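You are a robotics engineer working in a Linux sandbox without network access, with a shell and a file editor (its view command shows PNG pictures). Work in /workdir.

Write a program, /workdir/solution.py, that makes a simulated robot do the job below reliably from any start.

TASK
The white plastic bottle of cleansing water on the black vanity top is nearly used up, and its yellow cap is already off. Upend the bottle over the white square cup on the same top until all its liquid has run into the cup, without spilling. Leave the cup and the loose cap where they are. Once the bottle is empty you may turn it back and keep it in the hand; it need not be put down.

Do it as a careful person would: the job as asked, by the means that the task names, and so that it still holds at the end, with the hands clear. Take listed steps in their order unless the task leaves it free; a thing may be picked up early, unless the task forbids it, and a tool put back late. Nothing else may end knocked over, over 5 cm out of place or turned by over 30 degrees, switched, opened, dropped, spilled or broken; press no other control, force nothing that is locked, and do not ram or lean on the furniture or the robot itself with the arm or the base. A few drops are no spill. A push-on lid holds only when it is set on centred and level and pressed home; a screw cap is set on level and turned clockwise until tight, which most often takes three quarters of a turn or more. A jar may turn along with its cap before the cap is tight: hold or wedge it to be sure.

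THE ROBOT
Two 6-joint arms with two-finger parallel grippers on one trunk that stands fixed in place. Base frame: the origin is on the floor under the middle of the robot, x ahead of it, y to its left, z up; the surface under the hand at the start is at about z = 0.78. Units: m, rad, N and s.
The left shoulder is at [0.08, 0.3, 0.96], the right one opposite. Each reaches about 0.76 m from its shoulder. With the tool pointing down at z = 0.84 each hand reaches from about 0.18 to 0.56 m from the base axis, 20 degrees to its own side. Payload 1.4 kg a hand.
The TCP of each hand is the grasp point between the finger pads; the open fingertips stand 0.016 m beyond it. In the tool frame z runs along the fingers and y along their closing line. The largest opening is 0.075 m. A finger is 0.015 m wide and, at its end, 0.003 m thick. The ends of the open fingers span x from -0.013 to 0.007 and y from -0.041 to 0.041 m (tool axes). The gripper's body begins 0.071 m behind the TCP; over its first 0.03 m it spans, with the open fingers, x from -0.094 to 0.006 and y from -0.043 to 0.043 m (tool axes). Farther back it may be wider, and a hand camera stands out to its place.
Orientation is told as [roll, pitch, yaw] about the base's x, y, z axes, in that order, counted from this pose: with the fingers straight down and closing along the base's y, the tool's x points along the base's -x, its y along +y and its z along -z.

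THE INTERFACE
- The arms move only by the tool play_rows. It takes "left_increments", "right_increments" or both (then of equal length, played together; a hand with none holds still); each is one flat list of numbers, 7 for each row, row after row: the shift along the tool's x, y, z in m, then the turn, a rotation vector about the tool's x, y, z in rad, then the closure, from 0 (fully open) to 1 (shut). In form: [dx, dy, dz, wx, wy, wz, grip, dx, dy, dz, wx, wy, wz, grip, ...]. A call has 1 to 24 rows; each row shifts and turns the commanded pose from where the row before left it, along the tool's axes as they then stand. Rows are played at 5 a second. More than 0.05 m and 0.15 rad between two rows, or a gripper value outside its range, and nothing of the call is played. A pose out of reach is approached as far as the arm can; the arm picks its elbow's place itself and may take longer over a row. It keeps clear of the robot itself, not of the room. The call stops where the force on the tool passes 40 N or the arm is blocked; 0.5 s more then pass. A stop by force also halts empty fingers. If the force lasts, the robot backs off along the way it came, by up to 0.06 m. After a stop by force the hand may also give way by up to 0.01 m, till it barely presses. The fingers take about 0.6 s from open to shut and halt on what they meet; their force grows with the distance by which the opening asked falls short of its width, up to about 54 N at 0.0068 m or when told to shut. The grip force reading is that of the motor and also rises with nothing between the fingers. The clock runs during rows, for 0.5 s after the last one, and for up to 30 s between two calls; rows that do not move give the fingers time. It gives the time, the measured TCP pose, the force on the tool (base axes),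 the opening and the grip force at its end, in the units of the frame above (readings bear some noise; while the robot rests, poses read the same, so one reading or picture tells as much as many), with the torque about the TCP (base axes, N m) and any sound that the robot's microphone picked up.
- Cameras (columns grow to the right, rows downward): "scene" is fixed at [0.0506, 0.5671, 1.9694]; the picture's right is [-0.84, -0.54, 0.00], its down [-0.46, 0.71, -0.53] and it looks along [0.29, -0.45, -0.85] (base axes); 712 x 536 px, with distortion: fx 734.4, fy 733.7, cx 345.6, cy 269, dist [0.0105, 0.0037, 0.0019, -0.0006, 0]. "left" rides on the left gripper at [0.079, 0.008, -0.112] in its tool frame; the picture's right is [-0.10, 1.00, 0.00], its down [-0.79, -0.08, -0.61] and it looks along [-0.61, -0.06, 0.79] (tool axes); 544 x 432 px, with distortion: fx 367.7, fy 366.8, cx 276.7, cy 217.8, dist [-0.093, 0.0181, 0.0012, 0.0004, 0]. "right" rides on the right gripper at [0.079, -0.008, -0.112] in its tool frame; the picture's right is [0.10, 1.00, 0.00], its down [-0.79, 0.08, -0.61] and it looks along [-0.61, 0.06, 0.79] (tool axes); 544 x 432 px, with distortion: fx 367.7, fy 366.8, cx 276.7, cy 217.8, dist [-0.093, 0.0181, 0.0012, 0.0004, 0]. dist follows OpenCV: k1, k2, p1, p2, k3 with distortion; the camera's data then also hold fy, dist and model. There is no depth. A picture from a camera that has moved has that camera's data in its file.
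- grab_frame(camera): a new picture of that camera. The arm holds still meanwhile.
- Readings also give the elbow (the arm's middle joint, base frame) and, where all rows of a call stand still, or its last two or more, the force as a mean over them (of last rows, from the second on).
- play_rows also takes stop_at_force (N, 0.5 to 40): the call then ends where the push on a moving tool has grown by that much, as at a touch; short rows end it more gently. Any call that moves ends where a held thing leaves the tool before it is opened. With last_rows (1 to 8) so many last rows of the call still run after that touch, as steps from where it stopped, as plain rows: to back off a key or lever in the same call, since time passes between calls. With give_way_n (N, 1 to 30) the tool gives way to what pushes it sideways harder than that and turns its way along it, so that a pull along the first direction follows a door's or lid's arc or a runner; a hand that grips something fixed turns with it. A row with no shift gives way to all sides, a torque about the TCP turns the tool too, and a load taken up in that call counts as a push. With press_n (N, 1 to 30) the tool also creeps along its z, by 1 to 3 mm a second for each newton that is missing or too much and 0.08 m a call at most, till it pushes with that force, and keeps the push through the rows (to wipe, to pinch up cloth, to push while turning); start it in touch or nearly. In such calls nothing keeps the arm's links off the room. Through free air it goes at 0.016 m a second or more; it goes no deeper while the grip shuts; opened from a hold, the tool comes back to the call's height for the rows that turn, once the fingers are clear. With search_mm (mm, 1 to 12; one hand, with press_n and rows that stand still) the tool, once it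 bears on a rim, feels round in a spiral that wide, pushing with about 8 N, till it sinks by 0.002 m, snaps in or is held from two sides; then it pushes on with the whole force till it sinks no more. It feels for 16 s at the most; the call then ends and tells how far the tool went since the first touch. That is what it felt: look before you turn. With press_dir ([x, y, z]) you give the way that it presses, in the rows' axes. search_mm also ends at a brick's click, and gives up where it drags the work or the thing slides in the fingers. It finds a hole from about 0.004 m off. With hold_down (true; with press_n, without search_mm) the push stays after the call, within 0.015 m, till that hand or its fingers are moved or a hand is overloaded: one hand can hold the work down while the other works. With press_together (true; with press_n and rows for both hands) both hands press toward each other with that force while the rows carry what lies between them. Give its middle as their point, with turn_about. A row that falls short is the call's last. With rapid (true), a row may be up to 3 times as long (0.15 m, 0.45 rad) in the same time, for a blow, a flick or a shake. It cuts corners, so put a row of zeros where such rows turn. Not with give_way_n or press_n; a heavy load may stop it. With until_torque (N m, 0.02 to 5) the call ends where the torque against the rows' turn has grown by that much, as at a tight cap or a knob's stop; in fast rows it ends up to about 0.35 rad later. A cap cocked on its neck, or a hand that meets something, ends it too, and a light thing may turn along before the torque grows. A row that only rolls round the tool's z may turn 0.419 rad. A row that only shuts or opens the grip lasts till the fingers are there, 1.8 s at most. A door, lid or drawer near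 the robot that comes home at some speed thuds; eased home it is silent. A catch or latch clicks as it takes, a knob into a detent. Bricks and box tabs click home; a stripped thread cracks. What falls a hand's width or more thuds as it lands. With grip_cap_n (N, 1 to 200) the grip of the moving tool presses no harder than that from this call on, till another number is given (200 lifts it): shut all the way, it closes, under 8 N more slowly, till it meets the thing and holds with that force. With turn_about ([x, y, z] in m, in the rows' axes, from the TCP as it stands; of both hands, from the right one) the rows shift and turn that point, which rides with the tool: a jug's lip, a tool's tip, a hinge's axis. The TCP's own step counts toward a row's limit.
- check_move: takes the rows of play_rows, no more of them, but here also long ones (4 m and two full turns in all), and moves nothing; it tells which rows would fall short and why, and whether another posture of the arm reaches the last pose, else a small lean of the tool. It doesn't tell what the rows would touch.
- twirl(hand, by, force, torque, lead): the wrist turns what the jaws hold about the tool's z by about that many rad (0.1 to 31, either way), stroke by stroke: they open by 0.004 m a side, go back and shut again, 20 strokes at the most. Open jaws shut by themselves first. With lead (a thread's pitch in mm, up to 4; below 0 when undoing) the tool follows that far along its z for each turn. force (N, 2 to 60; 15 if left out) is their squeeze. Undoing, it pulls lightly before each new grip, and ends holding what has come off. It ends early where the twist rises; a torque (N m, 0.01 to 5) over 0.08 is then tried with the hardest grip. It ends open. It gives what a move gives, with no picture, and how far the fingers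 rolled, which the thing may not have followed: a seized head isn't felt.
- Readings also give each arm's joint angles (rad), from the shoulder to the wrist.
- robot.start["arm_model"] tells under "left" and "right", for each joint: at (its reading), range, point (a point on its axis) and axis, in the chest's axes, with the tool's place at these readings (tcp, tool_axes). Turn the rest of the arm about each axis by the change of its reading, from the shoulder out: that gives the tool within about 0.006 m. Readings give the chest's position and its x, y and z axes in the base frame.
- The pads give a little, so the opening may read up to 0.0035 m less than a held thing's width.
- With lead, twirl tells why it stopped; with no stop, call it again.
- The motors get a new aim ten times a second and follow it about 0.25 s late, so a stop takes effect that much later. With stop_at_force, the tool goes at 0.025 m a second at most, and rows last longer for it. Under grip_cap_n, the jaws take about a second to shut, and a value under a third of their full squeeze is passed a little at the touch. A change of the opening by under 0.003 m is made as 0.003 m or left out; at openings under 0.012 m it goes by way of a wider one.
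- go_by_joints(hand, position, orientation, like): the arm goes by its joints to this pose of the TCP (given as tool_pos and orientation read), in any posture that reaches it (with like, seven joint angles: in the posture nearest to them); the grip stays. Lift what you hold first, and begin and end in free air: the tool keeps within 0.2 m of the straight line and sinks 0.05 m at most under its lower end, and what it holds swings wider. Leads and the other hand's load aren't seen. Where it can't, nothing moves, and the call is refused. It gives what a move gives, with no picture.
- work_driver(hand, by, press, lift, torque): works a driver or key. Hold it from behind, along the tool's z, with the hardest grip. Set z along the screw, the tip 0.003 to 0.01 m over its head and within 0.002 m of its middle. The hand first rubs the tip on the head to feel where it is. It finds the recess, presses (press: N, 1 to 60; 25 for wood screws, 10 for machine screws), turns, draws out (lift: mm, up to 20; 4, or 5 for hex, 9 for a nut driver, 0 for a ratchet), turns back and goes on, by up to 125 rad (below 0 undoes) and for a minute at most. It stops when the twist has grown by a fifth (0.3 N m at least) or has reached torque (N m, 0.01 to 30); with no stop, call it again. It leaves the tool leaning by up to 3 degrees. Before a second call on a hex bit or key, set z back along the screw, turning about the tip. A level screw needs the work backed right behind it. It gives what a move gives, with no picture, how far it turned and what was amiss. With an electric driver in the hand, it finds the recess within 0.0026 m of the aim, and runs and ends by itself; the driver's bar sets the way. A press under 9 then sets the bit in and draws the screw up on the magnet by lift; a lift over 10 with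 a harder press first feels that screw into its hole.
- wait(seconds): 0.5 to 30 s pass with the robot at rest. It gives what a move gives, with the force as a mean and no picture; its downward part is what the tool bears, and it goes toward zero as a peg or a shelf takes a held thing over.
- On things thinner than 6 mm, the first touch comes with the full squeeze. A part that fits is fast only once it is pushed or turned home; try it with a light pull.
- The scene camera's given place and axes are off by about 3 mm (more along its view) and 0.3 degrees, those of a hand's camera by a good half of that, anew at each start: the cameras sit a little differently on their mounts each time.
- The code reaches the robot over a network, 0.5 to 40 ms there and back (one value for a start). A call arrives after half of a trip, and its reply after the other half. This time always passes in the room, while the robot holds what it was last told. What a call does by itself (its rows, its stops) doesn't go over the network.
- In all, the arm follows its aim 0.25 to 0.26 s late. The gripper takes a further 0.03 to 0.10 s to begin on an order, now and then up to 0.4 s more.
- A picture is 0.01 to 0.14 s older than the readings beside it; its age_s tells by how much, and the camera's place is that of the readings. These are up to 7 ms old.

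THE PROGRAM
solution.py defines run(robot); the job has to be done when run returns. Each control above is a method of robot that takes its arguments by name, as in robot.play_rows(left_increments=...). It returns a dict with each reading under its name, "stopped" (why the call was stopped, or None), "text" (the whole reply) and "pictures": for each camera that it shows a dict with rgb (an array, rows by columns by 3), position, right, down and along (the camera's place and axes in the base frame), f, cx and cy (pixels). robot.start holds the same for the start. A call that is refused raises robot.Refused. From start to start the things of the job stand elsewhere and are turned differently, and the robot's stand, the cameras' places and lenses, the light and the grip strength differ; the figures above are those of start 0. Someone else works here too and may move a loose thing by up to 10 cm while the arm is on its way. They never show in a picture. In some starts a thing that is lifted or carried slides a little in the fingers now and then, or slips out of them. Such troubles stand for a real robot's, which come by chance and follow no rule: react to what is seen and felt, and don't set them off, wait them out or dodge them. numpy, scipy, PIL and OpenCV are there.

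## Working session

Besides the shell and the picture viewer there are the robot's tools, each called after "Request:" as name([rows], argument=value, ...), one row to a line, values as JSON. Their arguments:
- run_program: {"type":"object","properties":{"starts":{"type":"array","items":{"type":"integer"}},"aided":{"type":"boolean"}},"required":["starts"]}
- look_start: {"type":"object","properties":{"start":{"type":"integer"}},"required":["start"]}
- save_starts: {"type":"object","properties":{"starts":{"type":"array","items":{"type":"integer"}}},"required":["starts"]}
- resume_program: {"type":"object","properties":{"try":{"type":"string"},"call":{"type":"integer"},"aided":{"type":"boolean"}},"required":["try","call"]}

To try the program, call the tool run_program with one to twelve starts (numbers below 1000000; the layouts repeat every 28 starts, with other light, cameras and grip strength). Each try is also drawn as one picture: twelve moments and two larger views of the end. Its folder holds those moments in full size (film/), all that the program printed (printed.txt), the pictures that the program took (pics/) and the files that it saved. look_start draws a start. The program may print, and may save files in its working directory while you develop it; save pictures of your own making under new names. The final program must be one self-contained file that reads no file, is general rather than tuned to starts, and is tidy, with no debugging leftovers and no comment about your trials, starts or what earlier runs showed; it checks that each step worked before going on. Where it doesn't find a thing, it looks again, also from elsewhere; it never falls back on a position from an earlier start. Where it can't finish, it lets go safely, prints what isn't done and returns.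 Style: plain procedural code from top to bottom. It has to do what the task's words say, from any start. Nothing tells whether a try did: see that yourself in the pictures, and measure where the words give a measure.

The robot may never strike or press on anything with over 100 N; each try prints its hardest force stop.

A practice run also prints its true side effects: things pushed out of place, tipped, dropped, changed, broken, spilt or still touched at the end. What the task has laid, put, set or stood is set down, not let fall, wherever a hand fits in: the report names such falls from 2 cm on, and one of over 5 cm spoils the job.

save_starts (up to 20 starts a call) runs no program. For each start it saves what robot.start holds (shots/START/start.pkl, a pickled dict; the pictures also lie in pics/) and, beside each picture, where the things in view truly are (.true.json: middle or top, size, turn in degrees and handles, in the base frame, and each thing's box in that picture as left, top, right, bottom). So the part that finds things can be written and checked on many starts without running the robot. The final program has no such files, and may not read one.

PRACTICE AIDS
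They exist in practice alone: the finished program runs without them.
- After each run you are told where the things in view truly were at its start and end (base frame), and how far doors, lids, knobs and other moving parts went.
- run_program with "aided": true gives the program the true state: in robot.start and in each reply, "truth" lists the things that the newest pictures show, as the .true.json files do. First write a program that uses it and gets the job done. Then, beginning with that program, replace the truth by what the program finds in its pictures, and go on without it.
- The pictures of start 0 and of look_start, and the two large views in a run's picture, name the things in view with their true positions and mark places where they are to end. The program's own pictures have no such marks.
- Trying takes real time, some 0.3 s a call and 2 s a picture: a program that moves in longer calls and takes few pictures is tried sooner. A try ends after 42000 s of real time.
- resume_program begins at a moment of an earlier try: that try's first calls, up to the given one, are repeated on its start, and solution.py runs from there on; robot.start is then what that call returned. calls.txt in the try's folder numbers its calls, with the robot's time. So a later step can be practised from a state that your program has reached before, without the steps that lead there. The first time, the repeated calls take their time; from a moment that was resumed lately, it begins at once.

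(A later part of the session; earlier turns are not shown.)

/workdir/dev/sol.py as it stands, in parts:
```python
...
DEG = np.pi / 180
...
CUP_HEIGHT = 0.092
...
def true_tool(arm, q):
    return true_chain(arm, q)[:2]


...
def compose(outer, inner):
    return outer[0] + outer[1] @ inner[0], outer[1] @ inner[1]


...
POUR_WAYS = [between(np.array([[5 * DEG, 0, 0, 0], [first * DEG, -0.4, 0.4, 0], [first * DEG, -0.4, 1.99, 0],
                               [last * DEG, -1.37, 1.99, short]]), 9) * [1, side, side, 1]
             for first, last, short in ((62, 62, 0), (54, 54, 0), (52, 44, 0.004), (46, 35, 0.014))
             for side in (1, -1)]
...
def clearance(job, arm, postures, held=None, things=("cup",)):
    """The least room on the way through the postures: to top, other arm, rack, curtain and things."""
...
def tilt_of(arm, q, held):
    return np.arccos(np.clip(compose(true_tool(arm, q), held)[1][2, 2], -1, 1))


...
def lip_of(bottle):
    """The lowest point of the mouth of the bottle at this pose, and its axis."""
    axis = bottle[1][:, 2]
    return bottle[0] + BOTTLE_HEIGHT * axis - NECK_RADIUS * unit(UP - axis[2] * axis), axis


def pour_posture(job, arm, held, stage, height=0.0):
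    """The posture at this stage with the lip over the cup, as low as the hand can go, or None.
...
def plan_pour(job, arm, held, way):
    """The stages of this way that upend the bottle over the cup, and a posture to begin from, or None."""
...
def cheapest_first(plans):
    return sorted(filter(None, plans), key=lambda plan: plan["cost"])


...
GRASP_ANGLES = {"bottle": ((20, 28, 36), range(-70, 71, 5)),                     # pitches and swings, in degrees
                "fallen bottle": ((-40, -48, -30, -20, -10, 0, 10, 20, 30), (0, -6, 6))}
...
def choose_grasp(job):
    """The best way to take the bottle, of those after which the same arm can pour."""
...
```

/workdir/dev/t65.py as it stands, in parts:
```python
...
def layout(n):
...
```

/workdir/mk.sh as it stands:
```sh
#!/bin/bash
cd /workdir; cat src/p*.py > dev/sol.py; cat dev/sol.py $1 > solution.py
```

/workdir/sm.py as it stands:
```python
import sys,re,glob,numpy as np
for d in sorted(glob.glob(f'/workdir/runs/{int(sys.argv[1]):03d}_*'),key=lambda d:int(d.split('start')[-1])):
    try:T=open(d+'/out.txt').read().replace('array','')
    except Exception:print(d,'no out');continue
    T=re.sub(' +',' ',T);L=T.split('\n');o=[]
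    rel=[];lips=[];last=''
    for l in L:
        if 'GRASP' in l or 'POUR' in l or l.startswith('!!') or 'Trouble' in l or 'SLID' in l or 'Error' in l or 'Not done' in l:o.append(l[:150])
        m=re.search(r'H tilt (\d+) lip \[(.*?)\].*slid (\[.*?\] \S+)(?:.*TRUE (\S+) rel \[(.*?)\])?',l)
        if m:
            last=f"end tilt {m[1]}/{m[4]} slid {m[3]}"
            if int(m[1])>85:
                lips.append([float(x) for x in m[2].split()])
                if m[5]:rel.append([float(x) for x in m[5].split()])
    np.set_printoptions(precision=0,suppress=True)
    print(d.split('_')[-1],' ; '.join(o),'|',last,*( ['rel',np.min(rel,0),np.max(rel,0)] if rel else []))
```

```bash
cd /workdir; cat > dev/t66.py <<'E'
import sys;sys.path.insert(0,'/workdir/dev')
from t65 import *
from multiprocessing import Pool
def one(a):
    n,h,p=a;sol.GRASP_HEIGHT=h;sol.GRASP_ANGLES['bottle']=((p,),range(-60,61,10))
    job,b=layout(n);job['stand']['bottle']={'shape':'bottle','place':np.r_[b,.78,0]}
    try:g=choose_grasp(job)
    except RuntimeError:return None
    arm,held=g['arm'],g['held'];pl=cheapest_first(plan_pour(job,arm,held,w) for w in POUR_WAYS)[0]
    Q=[pour_posture(job,arm,held,s) for s in pl['stages']];T=np.array([tilt_of(arm,q,held) for q in Q])/DEG
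    Z=[(lip_of(compose(true_tool(arm,q),held))[0][2]-.78-CUP_HEIGHT)*1e3 for q in Q]
    return T[-1],*np.interp([92,102,112],T,Z),clearance(job,arm,g['reach'])*1e3,g['cost']
if __name__=='__main__':
    np.set_printoptions(precision=0,suppress=True)
    for h,p in eval(sys.argv[1]):
        R=Pool(2).map(one,[(n,h,p) for n in range(28)]);bad=[n for n,r in enumerate(R) if r is None];R=np.array([r for r in R if r])
        print(h,p,'none:',bad,'tilt,lip92,lip102,lip112,room,cost min',R.min(0),'mean',R.mean(0),'max',R.max(0),flush=True)
E
OMP_NUM_THREADS=1 timeout 570 python dev/t66.py "[(.078,20),(.070,24),(.064,27),(.058,30)]"
```

```text
0.078 20 none: [] tilt,lip92,lip102,lip112,room,cost min [137.  14.   9.   8.  15.   6.] mean [147.  17.  12.  12.  15.   6.] max [150.  20.  18.  22.  15.   8.]
0.07 24 none: [] tilt,lip92,lip102,lip112,room,cost min [137.  14.   9.  12.  12.   6.] mean [144.  17.  12.  16.  17.   7.] max [146.  20.  19.  25.  17.   8.]
0.064 27 none: [] tilt,lip92,lip102,lip112,room,cost min [135.  13.  11.  16.  11.   6.] mean [141.  18.  14.  20.  18.   7.] max [143.  22.  24.  31.  19.   9.]
0.058 30 none: [] tilt,lip92,lip102,lip112,room,cost min [133.  13.  13.  18.  10.   7.] mean [138.  18.  18.  23.  20.   7.] max [140.  25.  27.  33.  21.  10.]
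```

```bash
cd /workdir; cp -r src src_v2; cat > dev/x10.py <<'E'

GRASP_HEIGHT=0.064;GRASP_ANGLES['bottle']=((27,33,39),range(-70,71,5))
E
cat dev/sol.py dev/dbg.py dev/x10.py > solution.py; python -c "import solution"
```

```text
(no output)
```

Request:
run_program(starts=[35,37,63,73,115,127,135], aided=true)

```text
start 35: the program ran to its end; ended at 242 s after 165 calls; force stops 0; side effects: none; picture: runs/040_start35/film.png
truly, at the start (base frame, m): micellar water bottle middle [0.505, -0.025, 0.846], turned 9.0 degrees; square cup middle [0.654, 0.077, 0.826], turned 132.0 degrees; wide vanity drawer middle [0.522, -0.307, 0.682], slid to 0.024 (shut 0.0, open 0.281); blush palette lid middle [0.454, -0.225, 0.662], turned to -0.0 degrees (shut 0.0, open 130.0); contour palette lid middle [0.463, -0.375, 0.662], turned to -0.0 degrees (shut 0.0, open 130.0); glass plate middle [0.607, -0.459, 0.782], turned -88.0 degrees; top vanity drawer middle [0.542, 0.032, 0.653], slid to 0.0 (shut 0.0, open 0.281); lid middle [0.69, -0.04, 0.789], turned -90.0 degrees; end vanity drawer middle [0.548, -0.674, 0.682], slid to 0.0 (shut 0.0, open 0.281)
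truly, at the end (base frame, m): micellar water bottle middle [0.518, -0.034, 0.846], turned 9.0 degrees; square cup middle [0.654, 0.077, 0.826], turned 132.0 degrees
truly, parts that move: wide vanity drawer slides from 0 (shut) to 281 (open) mm: 24 at the start, 24 to 24 on the way, 24 at the end; blush palette lid turns from 0 (shut) to 130 (open) degrees: -0 at the start, -0 to -0 on the way, -0 at the end; contour palette lid turns from 0 (shut) to 130 (open) degrees: -0 at the start, -0 to -0 on the way, -0 at the end; top vanity drawer slides from 0 (shut) to 281 (open) mm: 0 at the start, 0 to 0 on the way, 0 at the end; end vanity drawer slides from 0 (shut) to 281 (open) mm: 0 at the start, 0 to 0 on the way, 0 at the end; mirror colour key slides from 0 (shut) to 2 (open) mm: -0 at the start, -0 to -0 on the way, -0 at the end; mirror power key slides from 0 (shut) to 2 (open) mm: -0 at the start, -0 to -0 on the way, -0 at the end; trinket box lid turns from 0 (shut) to 95 (open) degrees: -0 at the start, -0 to -0 on the way, -0 at the end
Trouble: the bottle has slid to the edge of the pads|Done: the bottle was upended over the cup and has drained.

start 37: the program ran to its end; ended at 143 s after 97 calls; force stops 0; side effects: none; picture: runs/040_start37/film.png
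truly, at the start (base frame, m): micellar water bottle middle [0.546, -0.082, 0.846], turned 179.0 degrees; square cup middle [0.628, 0.134, 0.826], turned -156.0 degrees; blush palette lid middle [0.504, -0.225, 0.662], turned to -0.0 degrees (shut 0.0, open 130.0); contour palette lid middle [0.513, -0.375, 0.662], turned to -0.0 degrees (shut 0.0, open 130.0); wide vanity drawer middle [0.572, -0.307, 0.682], slid to 0.024 (shut 0.0, open 0.281); glass plate middle [0.657, -0.459, 0.782], turned -88.0 degrees; top vanity drawer middle [0.592, 0.032, 0.653], slid to 0.0 (shut 0.0, open 0.281); lid middle [0.74, -0.04, 0.789], turned -90.0 degrees
truly, at the end (base frame, m): micellar water bottle middle [0.546, -0.082, 0.847], turned -174.0 degrees; square cup middle [0.628, 0.134, 0.826], turned -156.0 degrees
truly, parts that move: blush palette lid turns from 0 (shut) to 130 (open) degrees: -0 at the start, -0 to -0 on the way, -0 at the end; contour palette lid turns from 0 (shut) to 130 (open) degrees: -0 at the start, -0 to -0 on the way, -0 at the end; wide vanity drawer slides from 0 (shut) to 281 (open) mm: 24 at the start, 24 to 24 on the way, 24 at the end; top vanity drawer slides from 0 (shut) to 281 (open) mm: 0 at the start, 0 to 0 on the way, 0 at the end; lash case lid turns from 0 (shut) to 100 (open) degrees: -0 at the start, -0 to -0 on the way, -0 at the end; trinket box lid turns from 0 (shut) to 95 (open) degrees: -0 at the start, -0 to -0 on the way, -0 at the end; palette lid turns from 0 (shut) to 130 (open) degrees: -0 at the start, -0 to -0 on the way, -0 at the end
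Done: the bottle was upended over the cup and has drained.

start 63: the program ran to its end; ended at 134 s after 95 calls; force stops 0; side effects: none; picture: runs/040_start63/film.png
truly, at the start (base frame, m): micellar water bottle middle [0.505, -0.025, 0.846], turned 9.0 degrees; square cup middle [0.654, 0.077, 0.826], turned 132.0 degrees; wide vanity drawer middle [0.522, -0.307, 0.682], slid to 0.024 (shut 0.0, open 0.281); blush palette lid middle [0.454, -0.225, 0.662], turned to -0.0 degrees (shut 0.0, open 130.0); contour palette lid middle [0.463, -0.375, 0.662], turned to -0.0 degrees (shut 0.0, open 130.0); glass plate middle [0.607, -0.459, 0.782], turned -88.0 degrees; top vanity drawer middle [0.542, 0.032, 0.653], slid to 0.0 (shut 0.0, open 0.281); lid middle [0.69, -0.04, 0.789], turned -90.0 degrees; foundation bottle middle [0.792, 0.158, 0.862], turned -90.0 degrees; end vanity drawer middle [0.548, -0.674, 0.682], slid to 0.0 (shut 0.0, open 0.281)
truly, at the end (base frame, m): micellar water bottle middle [0.506, -0.026, 0.847], turned 9.0 degrees; square cup middle [0.654, 0.077, 0.826], turned 132.0 degrees
truly, parts that move: wide vanity drawer slides from 0 (shut) to 281 (open) mm: 24 at the start, 24 to 24 on the way, 24 at the end; blush palette lid turns from 0 (shut) to 130 (open) degrees: -0 at the start, -0 to -0 on the way, -0 at the end; contour palette lid turns from 0 (shut) to 130 (open) degrees: -0 at the start, -0 to -0 on the way, -0 at the end; top vanity drawer slides from 0 (shut) to 281 (open) mm: 0 at the start, 0 to 0 on the way, 0 at the end; end vanity drawer slides from 0 (shut) to 281 (open) mm: 0 at the start, 0 to 0 on the way, 0 at the end; mirror colour key slides from 0 (shut) to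 2 (open) mm: -0 at the start, -0 to -0 on the way, -0 at the end; mirror power key slides from 0 (shut) to 2 (open) mm: -0 at the start, -0 to -0 on the way, -0 at the end; trinket box lid turns from 0 (shut) to 95 (open) degrees: -0 at the start, -0 to -0 on the way, -0 at the end
Done: the bottle was upended over the cup and has drained.

start 73: the program ran to its end; ended at 145 s after 101 calls; force stops 0; side effects: none; picture: runs/040_start73/film.png
truly, at the start (base frame, m): micellar water bottle middle [0.632, -0.061, 0.846], turned -158.0 degrees; square cup middle [0.433, 0.104, 0.826], turned -36.0 degrees; wide vanity drawer middle [0.472, -0.257, 0.682], slid to 0.024 (shut 0.0, open 0.281); glass plate middle [0.557, -0.409, 0.782], turned -88.0 degrees; contour palette lid middle [0.413, -0.325, 0.662], turned to -0.0 degrees (shut 0.0, open 130.0); blush palette lid middle [0.404, -0.175, 0.662], turned to -0.0 degrees (shut 0.0, open 130.0); top vanity drawer middle [0.492, 0.082, 0.653], slid to 0.0 (shut 0.0, open 0.281); foundation cap middle [0.742, 0.208, 0.911], turned -90.0 degrees; foundation bottle middle [0.742, 0.208, 0.862], turned -90.0 degrees; mirror colour key middle [0.747, -0.37, 0.789], slid to -0.0 (shut 0.0, open 0.002); concealer tube cap middle [0.746, 0.156, 0.913], turned -90.0 degrees; mirror power key middle [0.747, -0.406, 0.789], slid to -0.0 (shut 0.0, open 0.002); lid middle [0.64, 0.01, 0.789], turned -90.0 degrees; mirror dimmer key middle [0.747, -0.442, 0.789], slid to -0.0 (shut 0.0, open 0.002); wedge perfume bottle middle [0.767, -0.182, 0.822], turned -90.0 degrees; concealer tube middle [0.746, 0.126, 0.866], turned -90.0 degrees
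truly, at the end (base frame, m): micellar water bottle middle [0.632, -0.058, 0.847], turned -172.0 degrees; square cup middle [0.433, 0.104, 0.826], turned -36.0 degrees; glass plate middle [0.557, -0.409, 0.782], turned -88.0 degrees; wide vanity drawer middle [0.472, -0.257, 0.682], slid to 0.024 (shut 0.0, open 0.281)
truly, parts that move: wide vanity drawer slides from 0 (shut) to 281 (open) mm: 24 at the start, 24 to 24 on the way, 24 at the end; contour palette lid turns from 0 (shut) to 130 (open) degrees: -0 at the start, -0 to -0 on the way, -0 at the end; blush palette lid turns from 0 (shut) to 130 (open) degrees: -0 at the start, -0 to -0 on the way, -0 at the end; top vanity drawer slides from 0 (shut) to 281 (open) mm: 0 at the start, 0 to 0 on the way, 0 at the end; mirror colour key slides from 0 (shut) to 2 (open) mm: -0 at the start, -0 to -0 on the way, -0 at the end; mirror power key slides from 0 (shut) to 2 (open) mm: -0 at the start, -0 to -0 on the way, -0 at the end; mirror dimmer key slides from 0 (shut) to 2 (open) mm: -0 at the start, -0 to -0 on the way, -0 at the end; end vanity drawer slides from 0 (shut) to 281 (open) mm: 0 at the start, 0 to 0 on the way, 0 at the end
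Done: the bottle was upended over the cup and has drained.

start 115: the program ran to its end; ended at 142 s after 95 calls; force stops 0; side effects: none; picture: runs/040_start115/film.png
truly, at the start (base frame, m): micellar water bottle middle [0.498, -0.092, 0.846], turned 104.0 degrees; square cup middle [0.631, 0.081, 0.826], turned -67.0 degrees; blush palette lid middle [0.504, -0.225, 0.662], turned to -0.0 degrees (shut 0.0, open 130.0); contour palette lid middle [0.513, -0.375, 0.662], turned to -0.0 degrees (shut 0.0, open 130.0); wide vanity drawer middle [0.572, -0.307, 0.682], slid to 0.024 (shut 0.0, open 0.281); glass plate middle [0.657, -0.459, 0.782], turned -88.0 degrees; top vanity drawer middle [0.592, 0.032, 0.653], slid to 0.0 (shut 0.0, open 0.281); lid middle [0.74, -0.04, 0.789], turned -90.0 degrees
truly, at the end (base frame, m): micellar water bottle middle [0.499, -0.091, 0.847], turned 93.0 degrees; square cup middle [0.631, 0.081, 0.826], turned -67.0 degrees
truly, parts that move: blush palette lid turns from 0 (shut) to 130 (open) degrees: -0 at the start, -0 to -0 on the way, -0 at the end; contour palette lid turns from 0 (shut) to 130 (open) degrees: -0 at the start, -0 to -0 on the way, -0 at the end; wide vanity drawer slides from 0 (shut) to 281 (open) mm: 24 at the start, 24 to 24 on the way, 24 at the end; top vanity drawer slides from 0 (shut) to 281 (open) mm: 0 at the start, 0 to 0 on the way, 0 at the end; second vanity drawer slides from 0 (shut) to 281 (open) mm: 0 at the start, 0 to 0 on the way, 0 at the end; lash case lid turns from 0 (shut) to 100 (open) degrees: -0 at the start, -0 to -0 on the way, -0 at the end; trinket box lid turns from 0 (shut) to 95 (open) degrees: -0 at the start, -0 to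 -0 on the way, -0 at the end; palette lid turns from 0 (shut) to 130 (open) degrees: -0 at the start, -0 to -0 on the way, -0 at the end
Done: the bottle was upended over the cup and has drained.

start 127: the program ran to its end; ended at 226 s after 142 calls; force stops 0; side effects: none; picture: runs/040_start127/film.png
truly, at the start (base frame, m): micellar water bottle middle [0.491, -0.013, 0.846], turned -12.0 degrees; square cup middle [0.633, 0.13, 0.826], turned 26.0 degrees; wide vanity drawer middle [0.522, -0.307, 0.682], slid to 0.024 (shut 0.0, open 0.281); blush palette lid middle [0.454, -0.225, 0.662], turned to -0.0 degrees (shut 0.0, open 130.0); contour palette lid middle [0.463, -0.375, 0.662], turned to -0.0 degrees (shut 0.0, open 130.0); glass plate middle [0.607, -0.459, 0.782], turned -88.0 degrees; top vanity drawer middle [0.542, 0.032, 0.653], slid to 0.0 (shut 0.0, open 0.281); lid middle [0.69, -0.04, 0.789], turned -90.0 degrees; foundation cap middle [0.792, 0.158, 0.911], turned -90.0 degrees; foundation bottle middle [0.792, 0.158, 0.862], turned -90.0 degrees; mirror colour key middle [0.797, -0.42, 0.789], slid to -0.0 (shut 0.0, open 0.002); wedge perfume bottle middle [0.817, -0.232, 0.822], turned -90.0 degrees; cuticle oil cap middle [0.816, -0.191, 0.864], turned -90.0 degrees; cuticle oil bottle middle [0.816, -0.191, 0.834], turned -90.0 degrees; mirror power key middle [0.797, -0.456, 0.789], slid to -0.0 (shut 0.0, open 0.002); concealer tube cap middle [0.796, 0.106, 0.913], turned -90.0 degrees
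truly, at the end (base frame, m): micellar water bottle middle [0.498, -0.085, 0.964], turned 97.0 degrees; square cup middle [0.633, 0.13, 0.826], turned 26.0 degrees; lid middle [0.69, -0.04, 0.789], turned -90.0 degrees; serum cap middle [0.79, -0.089, 0.906], turned -90.0 degrees; night cream cap middle [0.794, -0.039, 0.891], turned -90.0 degrees; serum bottle middle [0.79, -0.089, 0.857], turned -90.0 degrees; night cream jar middle [0.794, -0.039, 0.852], turned -90.0 degrees; blush stick cap middle [0.796, 0.027, 0.897], turned -90.0 degrees; trinket box middle [0.825, -0.067, 0.996], turned -90.0 degrees; top vanity drawer middle [0.542, 0.032, 0.653], slid to 0.0 (shut 0.0, open 0.281); eye pencil middle [0.798, 0.056, 1.026], turned -90.0 degrees; trinket box lid middle [0.825, -0.067, 1.029], turned to -0.0 degrees (shut 0.0, open 95.0); brow pencil middle [0.816, 0.005, 1.021], turned -90.0 degrees; blush stick middle [0.796, 0.027, 0.856], turned -90.0 degrees; brow pencil cap middle [0.816, -0.025, 1.063], turned -90.0 degrees; pencil tub middle [0.825, 0.029, 1.007], turned -90.0 degrees
truly, parts that move: wide vanity drawer slides from 0 (shut) to 281 (open) mm: 24 at the start, 24 to 24 on the way, 24 at the end; blush palette lid turns from 0 (shut) to 130 (open) degrees: -0 at the start, -0 to -0 on the way, -0 at the end; contour palette lid turns from 0 (shut) to 130 (open) degrees: -0 at the start, -0 to -0 on the way, -0 at the end; top vanity drawer slides from 0 (shut) to 281 (open) mm: 0 at the start, 0 to 0 on the way, 0 at the end; mirror colour key slides from 0 (shut) to 2 (open) mm: -0 at the start, -0 to -0 on the way, -0 at the end; mirror power key slides from 0 (shut) to 2 (open) mm: -0 at the start, -0 to -0 on the way, -0 at the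 end; end vanity drawer slides from 0 (shut) to 281 (open) mm: 0 at the start, 0 to 0 on the way, 0 at the end; trinket box lid turns from 0 (shut) to 95 (open) degrees: -0 at the start, -0 to -0 on the way, -0 at the end
Trouble: the bottle doesn't show where it was put down|Done: the bottle was upended over the cup and has drained.

start 135: the program ran to its end; ended at 142 s after 100 calls; force stops 0; side effects: none; picture: runs/040_start135/film.png
truly, at the start (base frame, m): micellar water bottle middle [0.621, -0.002, 0.846], turned -123.0 degrees; square cup middle [0.477, -0.075, 0.826], turned 144.0 degrees; blush palette lid middle [0.454, -0.275, 0.662], turned to -0.0 degrees (shut 0.0, open 130.0); wide vanity drawer middle [0.522, -0.357, 0.682], slid to 0.024 (shut 0.0, open 0.281); contour palette lid middle [0.463, -0.425, 0.662], turned to -0.0 degrees (shut 0.0, open 130.0); glass plate middle [0.607, -0.509, 0.782], turned -88.0 degrees; lid middle [0.69, -0.09, 0.789], turned -90.0 degrees; top vanity drawer middle [0.542, -0.018, 0.653], slid to 0.0 (shut 0.0, open 0.281); cuticle oil cap middle [0.816, -0.241, 0.864], turned -90.0 degrees; wedge perfume bottle middle [0.817, -0.282, 0.822], turned -90.0 degrees; serum cap middle [0.79, -0.139, 0.906], turned -90.0 degrees; serum bottle middle [0.79, -0.139, 0.857], turned -90.0 degrees; cuticle oil bottle middle [0.816, -0.241, 0.834], turned -90.0 degrees; lash case lid middle [0.817, -0.199, 0.818], turned to -0.0 degrees (shut 0.0, open 100.0); lash case middle [0.817, -0.199, 0.806], turned -90.0 degrees; foundation cap middle [0.792, 0.108, 0.911], turned -90.0 degrees
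truly, at the end (base frame, m): micellar water bottle middle [0.623, -0.005, 0.847], turned -133.0 degrees; square cup middle [0.477, -0.075, 0.826], turned 144.0 degrees; blush palette lid middle [0.454, -0.275, 0.662], turned to -0.0 degrees (shut 0.0, open 130.0)
truly, parts that move: blush palette lid turns from 0 (shut) to 130 (open) degrees: -0 at the start, -0 to -0 on the way, -0 at the end; wide vanity drawer slides from 0 (shut) to 281 (open) mm: 24 at the start, 24 to 24 on the way, 24 at the end; contour palette lid turns from 0 (shut) to 130 (open) degrees: -0 at the start, -0 to -0 on the way, -0 at the end; top vanity drawer slides from 0 (shut) to 281 (open) mm: 0 at the start, 0 to 0 on the way, 0 at the end; lash case lid turns from 0 (shut) to 100 (open) degrees: -0 at the start, -0 to -0 on the way, -0 at the end; mirror colour key slides from 0 (shut) to 2 (open) mm: -0 at the start, -0 to -0 on the way, -0 at the end; trinket box lid turns from 0 (shut) to 95 (open) degrees: -0 at the start, -0 to -0 on the way, -0 at the end; palette lid turns from 0 (shut) to 130 (open) degrees: -0 at the start, -0 to -0 on the way, -0 at the end
Done: the bottle was upended over the cup and has drained.
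```

```bash
cd /workdir; ./mk.sh; python sm.py 40 | cut -c1-480
```

```text
start35 [21 t25] GRASP left 0 27 7.5 ; [51 t70] H tilt 65 lip [-14.6 -16.9 127.8] miss 1.6 slid [8.4 4.7] -3.2 fit 1.00 w 45.0 SLID TRUE 66 rel [4.2 0.6 3.6] ; !! carry_to_cup RuntimeError('the bottle has slid to the edge of the pads') ; PRINT Trouble: the bottle has slid to the edge of the pads ; [84 t115] GRASP left 0 27 7.5 ; [114 t165] POUR [ 46. -22.9 63.4 0. ] [ 35. -78.5 114. 0.8] 15 ; [123 t179] H tilt 75 lip [ -9.7 -11.1 39.2] miss 0.7 slid [0. 0.] -7.8 fit 0.00 w 45
start37 [21 t26] GRASP left 0 27 6.8 ; [51 t73] POUR [ 52. 22.9 -53.3 0. ] [ 44. 78.5 -114. 0.2] 16 ; [83 t121] H tilt 69 lip [ 1.4 7.4 126.5] miss 5.1 slid [-2.2 -2.4] 1.5 fit 1.00 w 44.8 SLID TRUE 68 rel [-2.3 -0.5 1.7] | end tilt 0/0 slid [-2.2 -2.4] 1.5 rel [-4. -2.  0.] [-4. -0.  1.]
start63 [21 t25] GRASP left 0 27 7.6 ; [49 t67] H tilt 65 lip [-11.2 -13.3 131.7] miss 2.3 slid [2. 1.] -2.3 fit 1.00 w 45.1 SLID TRUE 65 rel [6.5 3. 2. ] ; [53 t71] POUR [ 46. -22.9 63.4 0. ] [ 35. -78.5 114. 0.8] 15 ; [62 t82] H tilt 75 lip [ -6.4 -13.8 39.6] miss 1.6 slid [2.4 3.2] -7.2 fit 1.00 w 45.1 SLID TRUE 74 rel [-4.1 -1. -3.3] ; [82 t114] H tilt 64 lip [-11.1 -12.3 109.6] miss 4.2 slid [7.3 5. ] -5.6 fit 1.00 w 45.1 SLID TRUE 64 rel [-1.8 -3.8 -0. ] | end tilt 0/0 
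start73 [21 t26] GRASP right 0 27 6.3 ; [51 t72] POUR [ 62. 22.9 -43.2 0. ] [ 62. 78.5 -114. 0. ] 17 ; [86 t123] H tilt 63 lip [ -0.7 -21.5 139.4] miss 3.3 slid [ 6.4 -1.8] -0.6 fit 1.00 w 44.5 SLID TRUE 63 rel [ 1.2 -2.6 1. ] ; [90 t130] H tilt 3 lip [ 187.6 -169.7 56. ] miss 1.7 slid [9.8 1.5] -4.2 fit 1.00 w 44.5 SLID TRUE 4 rel [ 2.2 -4.1 -0.4] | end tilt 0/1 slid [9.8 1.5] -4.1 rel [ 0. -4.  3.] [4. 0. 6.]
start115 [21 t25] GRASP left 0 27 7.2 ; [50 t69] POUR [ 52. 22.9 -53.3 0. ] [ 44. 78.5 -114. 0.2] 16 | end tilt 0/1 slid [ 1. -1.4] -0.4 rel [-4. -1.  1.] [-2. -0.  2.]
start127 [21 t26] GRASP left 0 27 7.4 ; [49 t68] POUR [ 54. 22.9 -53.3 0. ] [ 54. 78.5 -114. 0. ] 16 ; [73 t96] H tilt 119 lip [-2.5 -4.3 38.2] miss 1.2 slid [-18. 0.5] -13.8 fit 1.00 w 44.9 SLID TRUE 135 rel [ 3.8 -4.7 -11.5] ; !!TRUE MOVE bottle call 51 [486. -12. 849.] [513. -89. 803.] 91 ; PRINT Trouble: the bottle doesn't show where it was put down ; [121 t165] GRASP left 0 -40 4.8 | end tilt 0/17 slid [-18. 0.6] -13.8 rel [  0.  -5. -12.] [ 5. -0.  2.]
start135 [21 t25] GRASP left 0 27 6.3 ; [50 t71] POUR [ 62. -22.9 53.3 0. ] [ 62. -78.5 114. 0. ] 16 ; [88 t126] H tilt 3 lip [132.1 80. 56.2] miss 1.5 slid [2. 7.2] -3.0 fit 1.00 w 44.9 SLID TRUE 3 rel [ 0.6 2.9 -0.1] | end tilt 0/0 slid [2. 7.2] -3.0 rel [-0. -1.  3.] [3. 4. 4.]
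```

```bash
cd /workdir && md5sum solution.py final_v2.py && wc -l solution.py && cat dev/t63.py && cat dev/t64.py && ls | head -50
```

```text
66ac1ee302063138e16465de1f33e99f  solution.py
66ac1ee302063138e16465de1f33e99f  final_v2.py
1256 solution.py
import sys,glob,os,json,cv2,numpy as np
run=sys.argv[1];ims=[]
for d in sorted(glob.glob(f'/workdir/runs/{run}_*')):
    calls=[l.split() for l in open(d+'/calls.txt')]
    tw=[float(c[1]) for c in calls if c[3]=='wait'][-1]
    P=sorted(glob.glob(d+'/pics/*.png'))
    grabs=[c for c in calls if c[3]=='grab_frame']
    k=len([c for c in grabs if float(c[1])>=tw])
    P=P[-len(grabs):] if len(P)>=len(grabs) else P
    # the other hand's last picture before the wait, and the own hand's first picture after it
    a,b=P[-k-1],P[-k]
    row=[]
    for p in (a,b):
        im=cv2.imread(p)[::-1,::-1].copy();row.append(im)
    row[0]=cv2.resize(row[0][150:432,110:434],(250,218));row[1]=cv2.resize(row[1][0:300,100:444],(250,218))
    t=np.hstack(row);cv2.putText(t,d.split('start')[-1],(4,20),0,.7,(0,255,255),2);ims.append(t)
while len(ims)%3:ims.append(np.zeros_like(ims[0]))
cv2.imwrite('/workdir/pics/v.png',np.vstack([np.hstack(ims[i:i+3]) for i in range(0,len(ims),3)]))
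import sys,glob,os,json,cv2,numpy as np
run=sys.argv[1];ims=[]
CUP={123:(.611,-.042),124:(.607,-.052),125:(.572,.193),126:(.581,.163),127:(.633,.13),128:(.531,.03),129:(.433,.104),130:(.564,.103),131:(.553,.105),132:(.595,.12),133:(.601,.049),134:(.405,.135)}
for d in sorted(glob.glob(f'/workdir/runs/{run}_*')):
    n=int(d.split('start')[-1]);S=sorted(glob.glob(d+'/pics/*_scene.png'))
    row=[]
    first=[p for p in S if not p.split('/')[-1].startswith('000')][0]
    for p in (first,S[-1]):
        c=json.load(open(p[:-4]+'.json'));v=np.r_[CUP[n],.81]-c['position']
        x,y,z=[v@np.array(c[k]) for k in('right','down','along')];u,w=c['cx']+c['f']*x/z,c['cy']+c['f']*y/z
        r=.13*c['f']/z;im=cv2.imread(p)
        M=np.array([[125/r,0,125-u*125/r],[0,125/r,115-w*125/r]]);t=cv2.warpAffine(im,M,(250,230),flags=cv2.INTER_CUBIC)
        row.append(np.uint8(255*(t/255)**.75))
    t=np.hstack(row);cv2.putText(t,str(n),(4,20),0,.7,(0,255,255),2);ims.append(t)
cv2.imwrite('/workdir/pics/v.png',np.vstack([np.hstack(ims[i:i+3]) for i in range(0,len(ims),3)]))
__pycache__
dev
final_v1.py
final_v2.py
lst.py
mk.sh
mont.py
pics
runs
shots
sm.py
solution.py
src
src_before_fallen
src_rescue_ok
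src_v1
src_v2
start0
```

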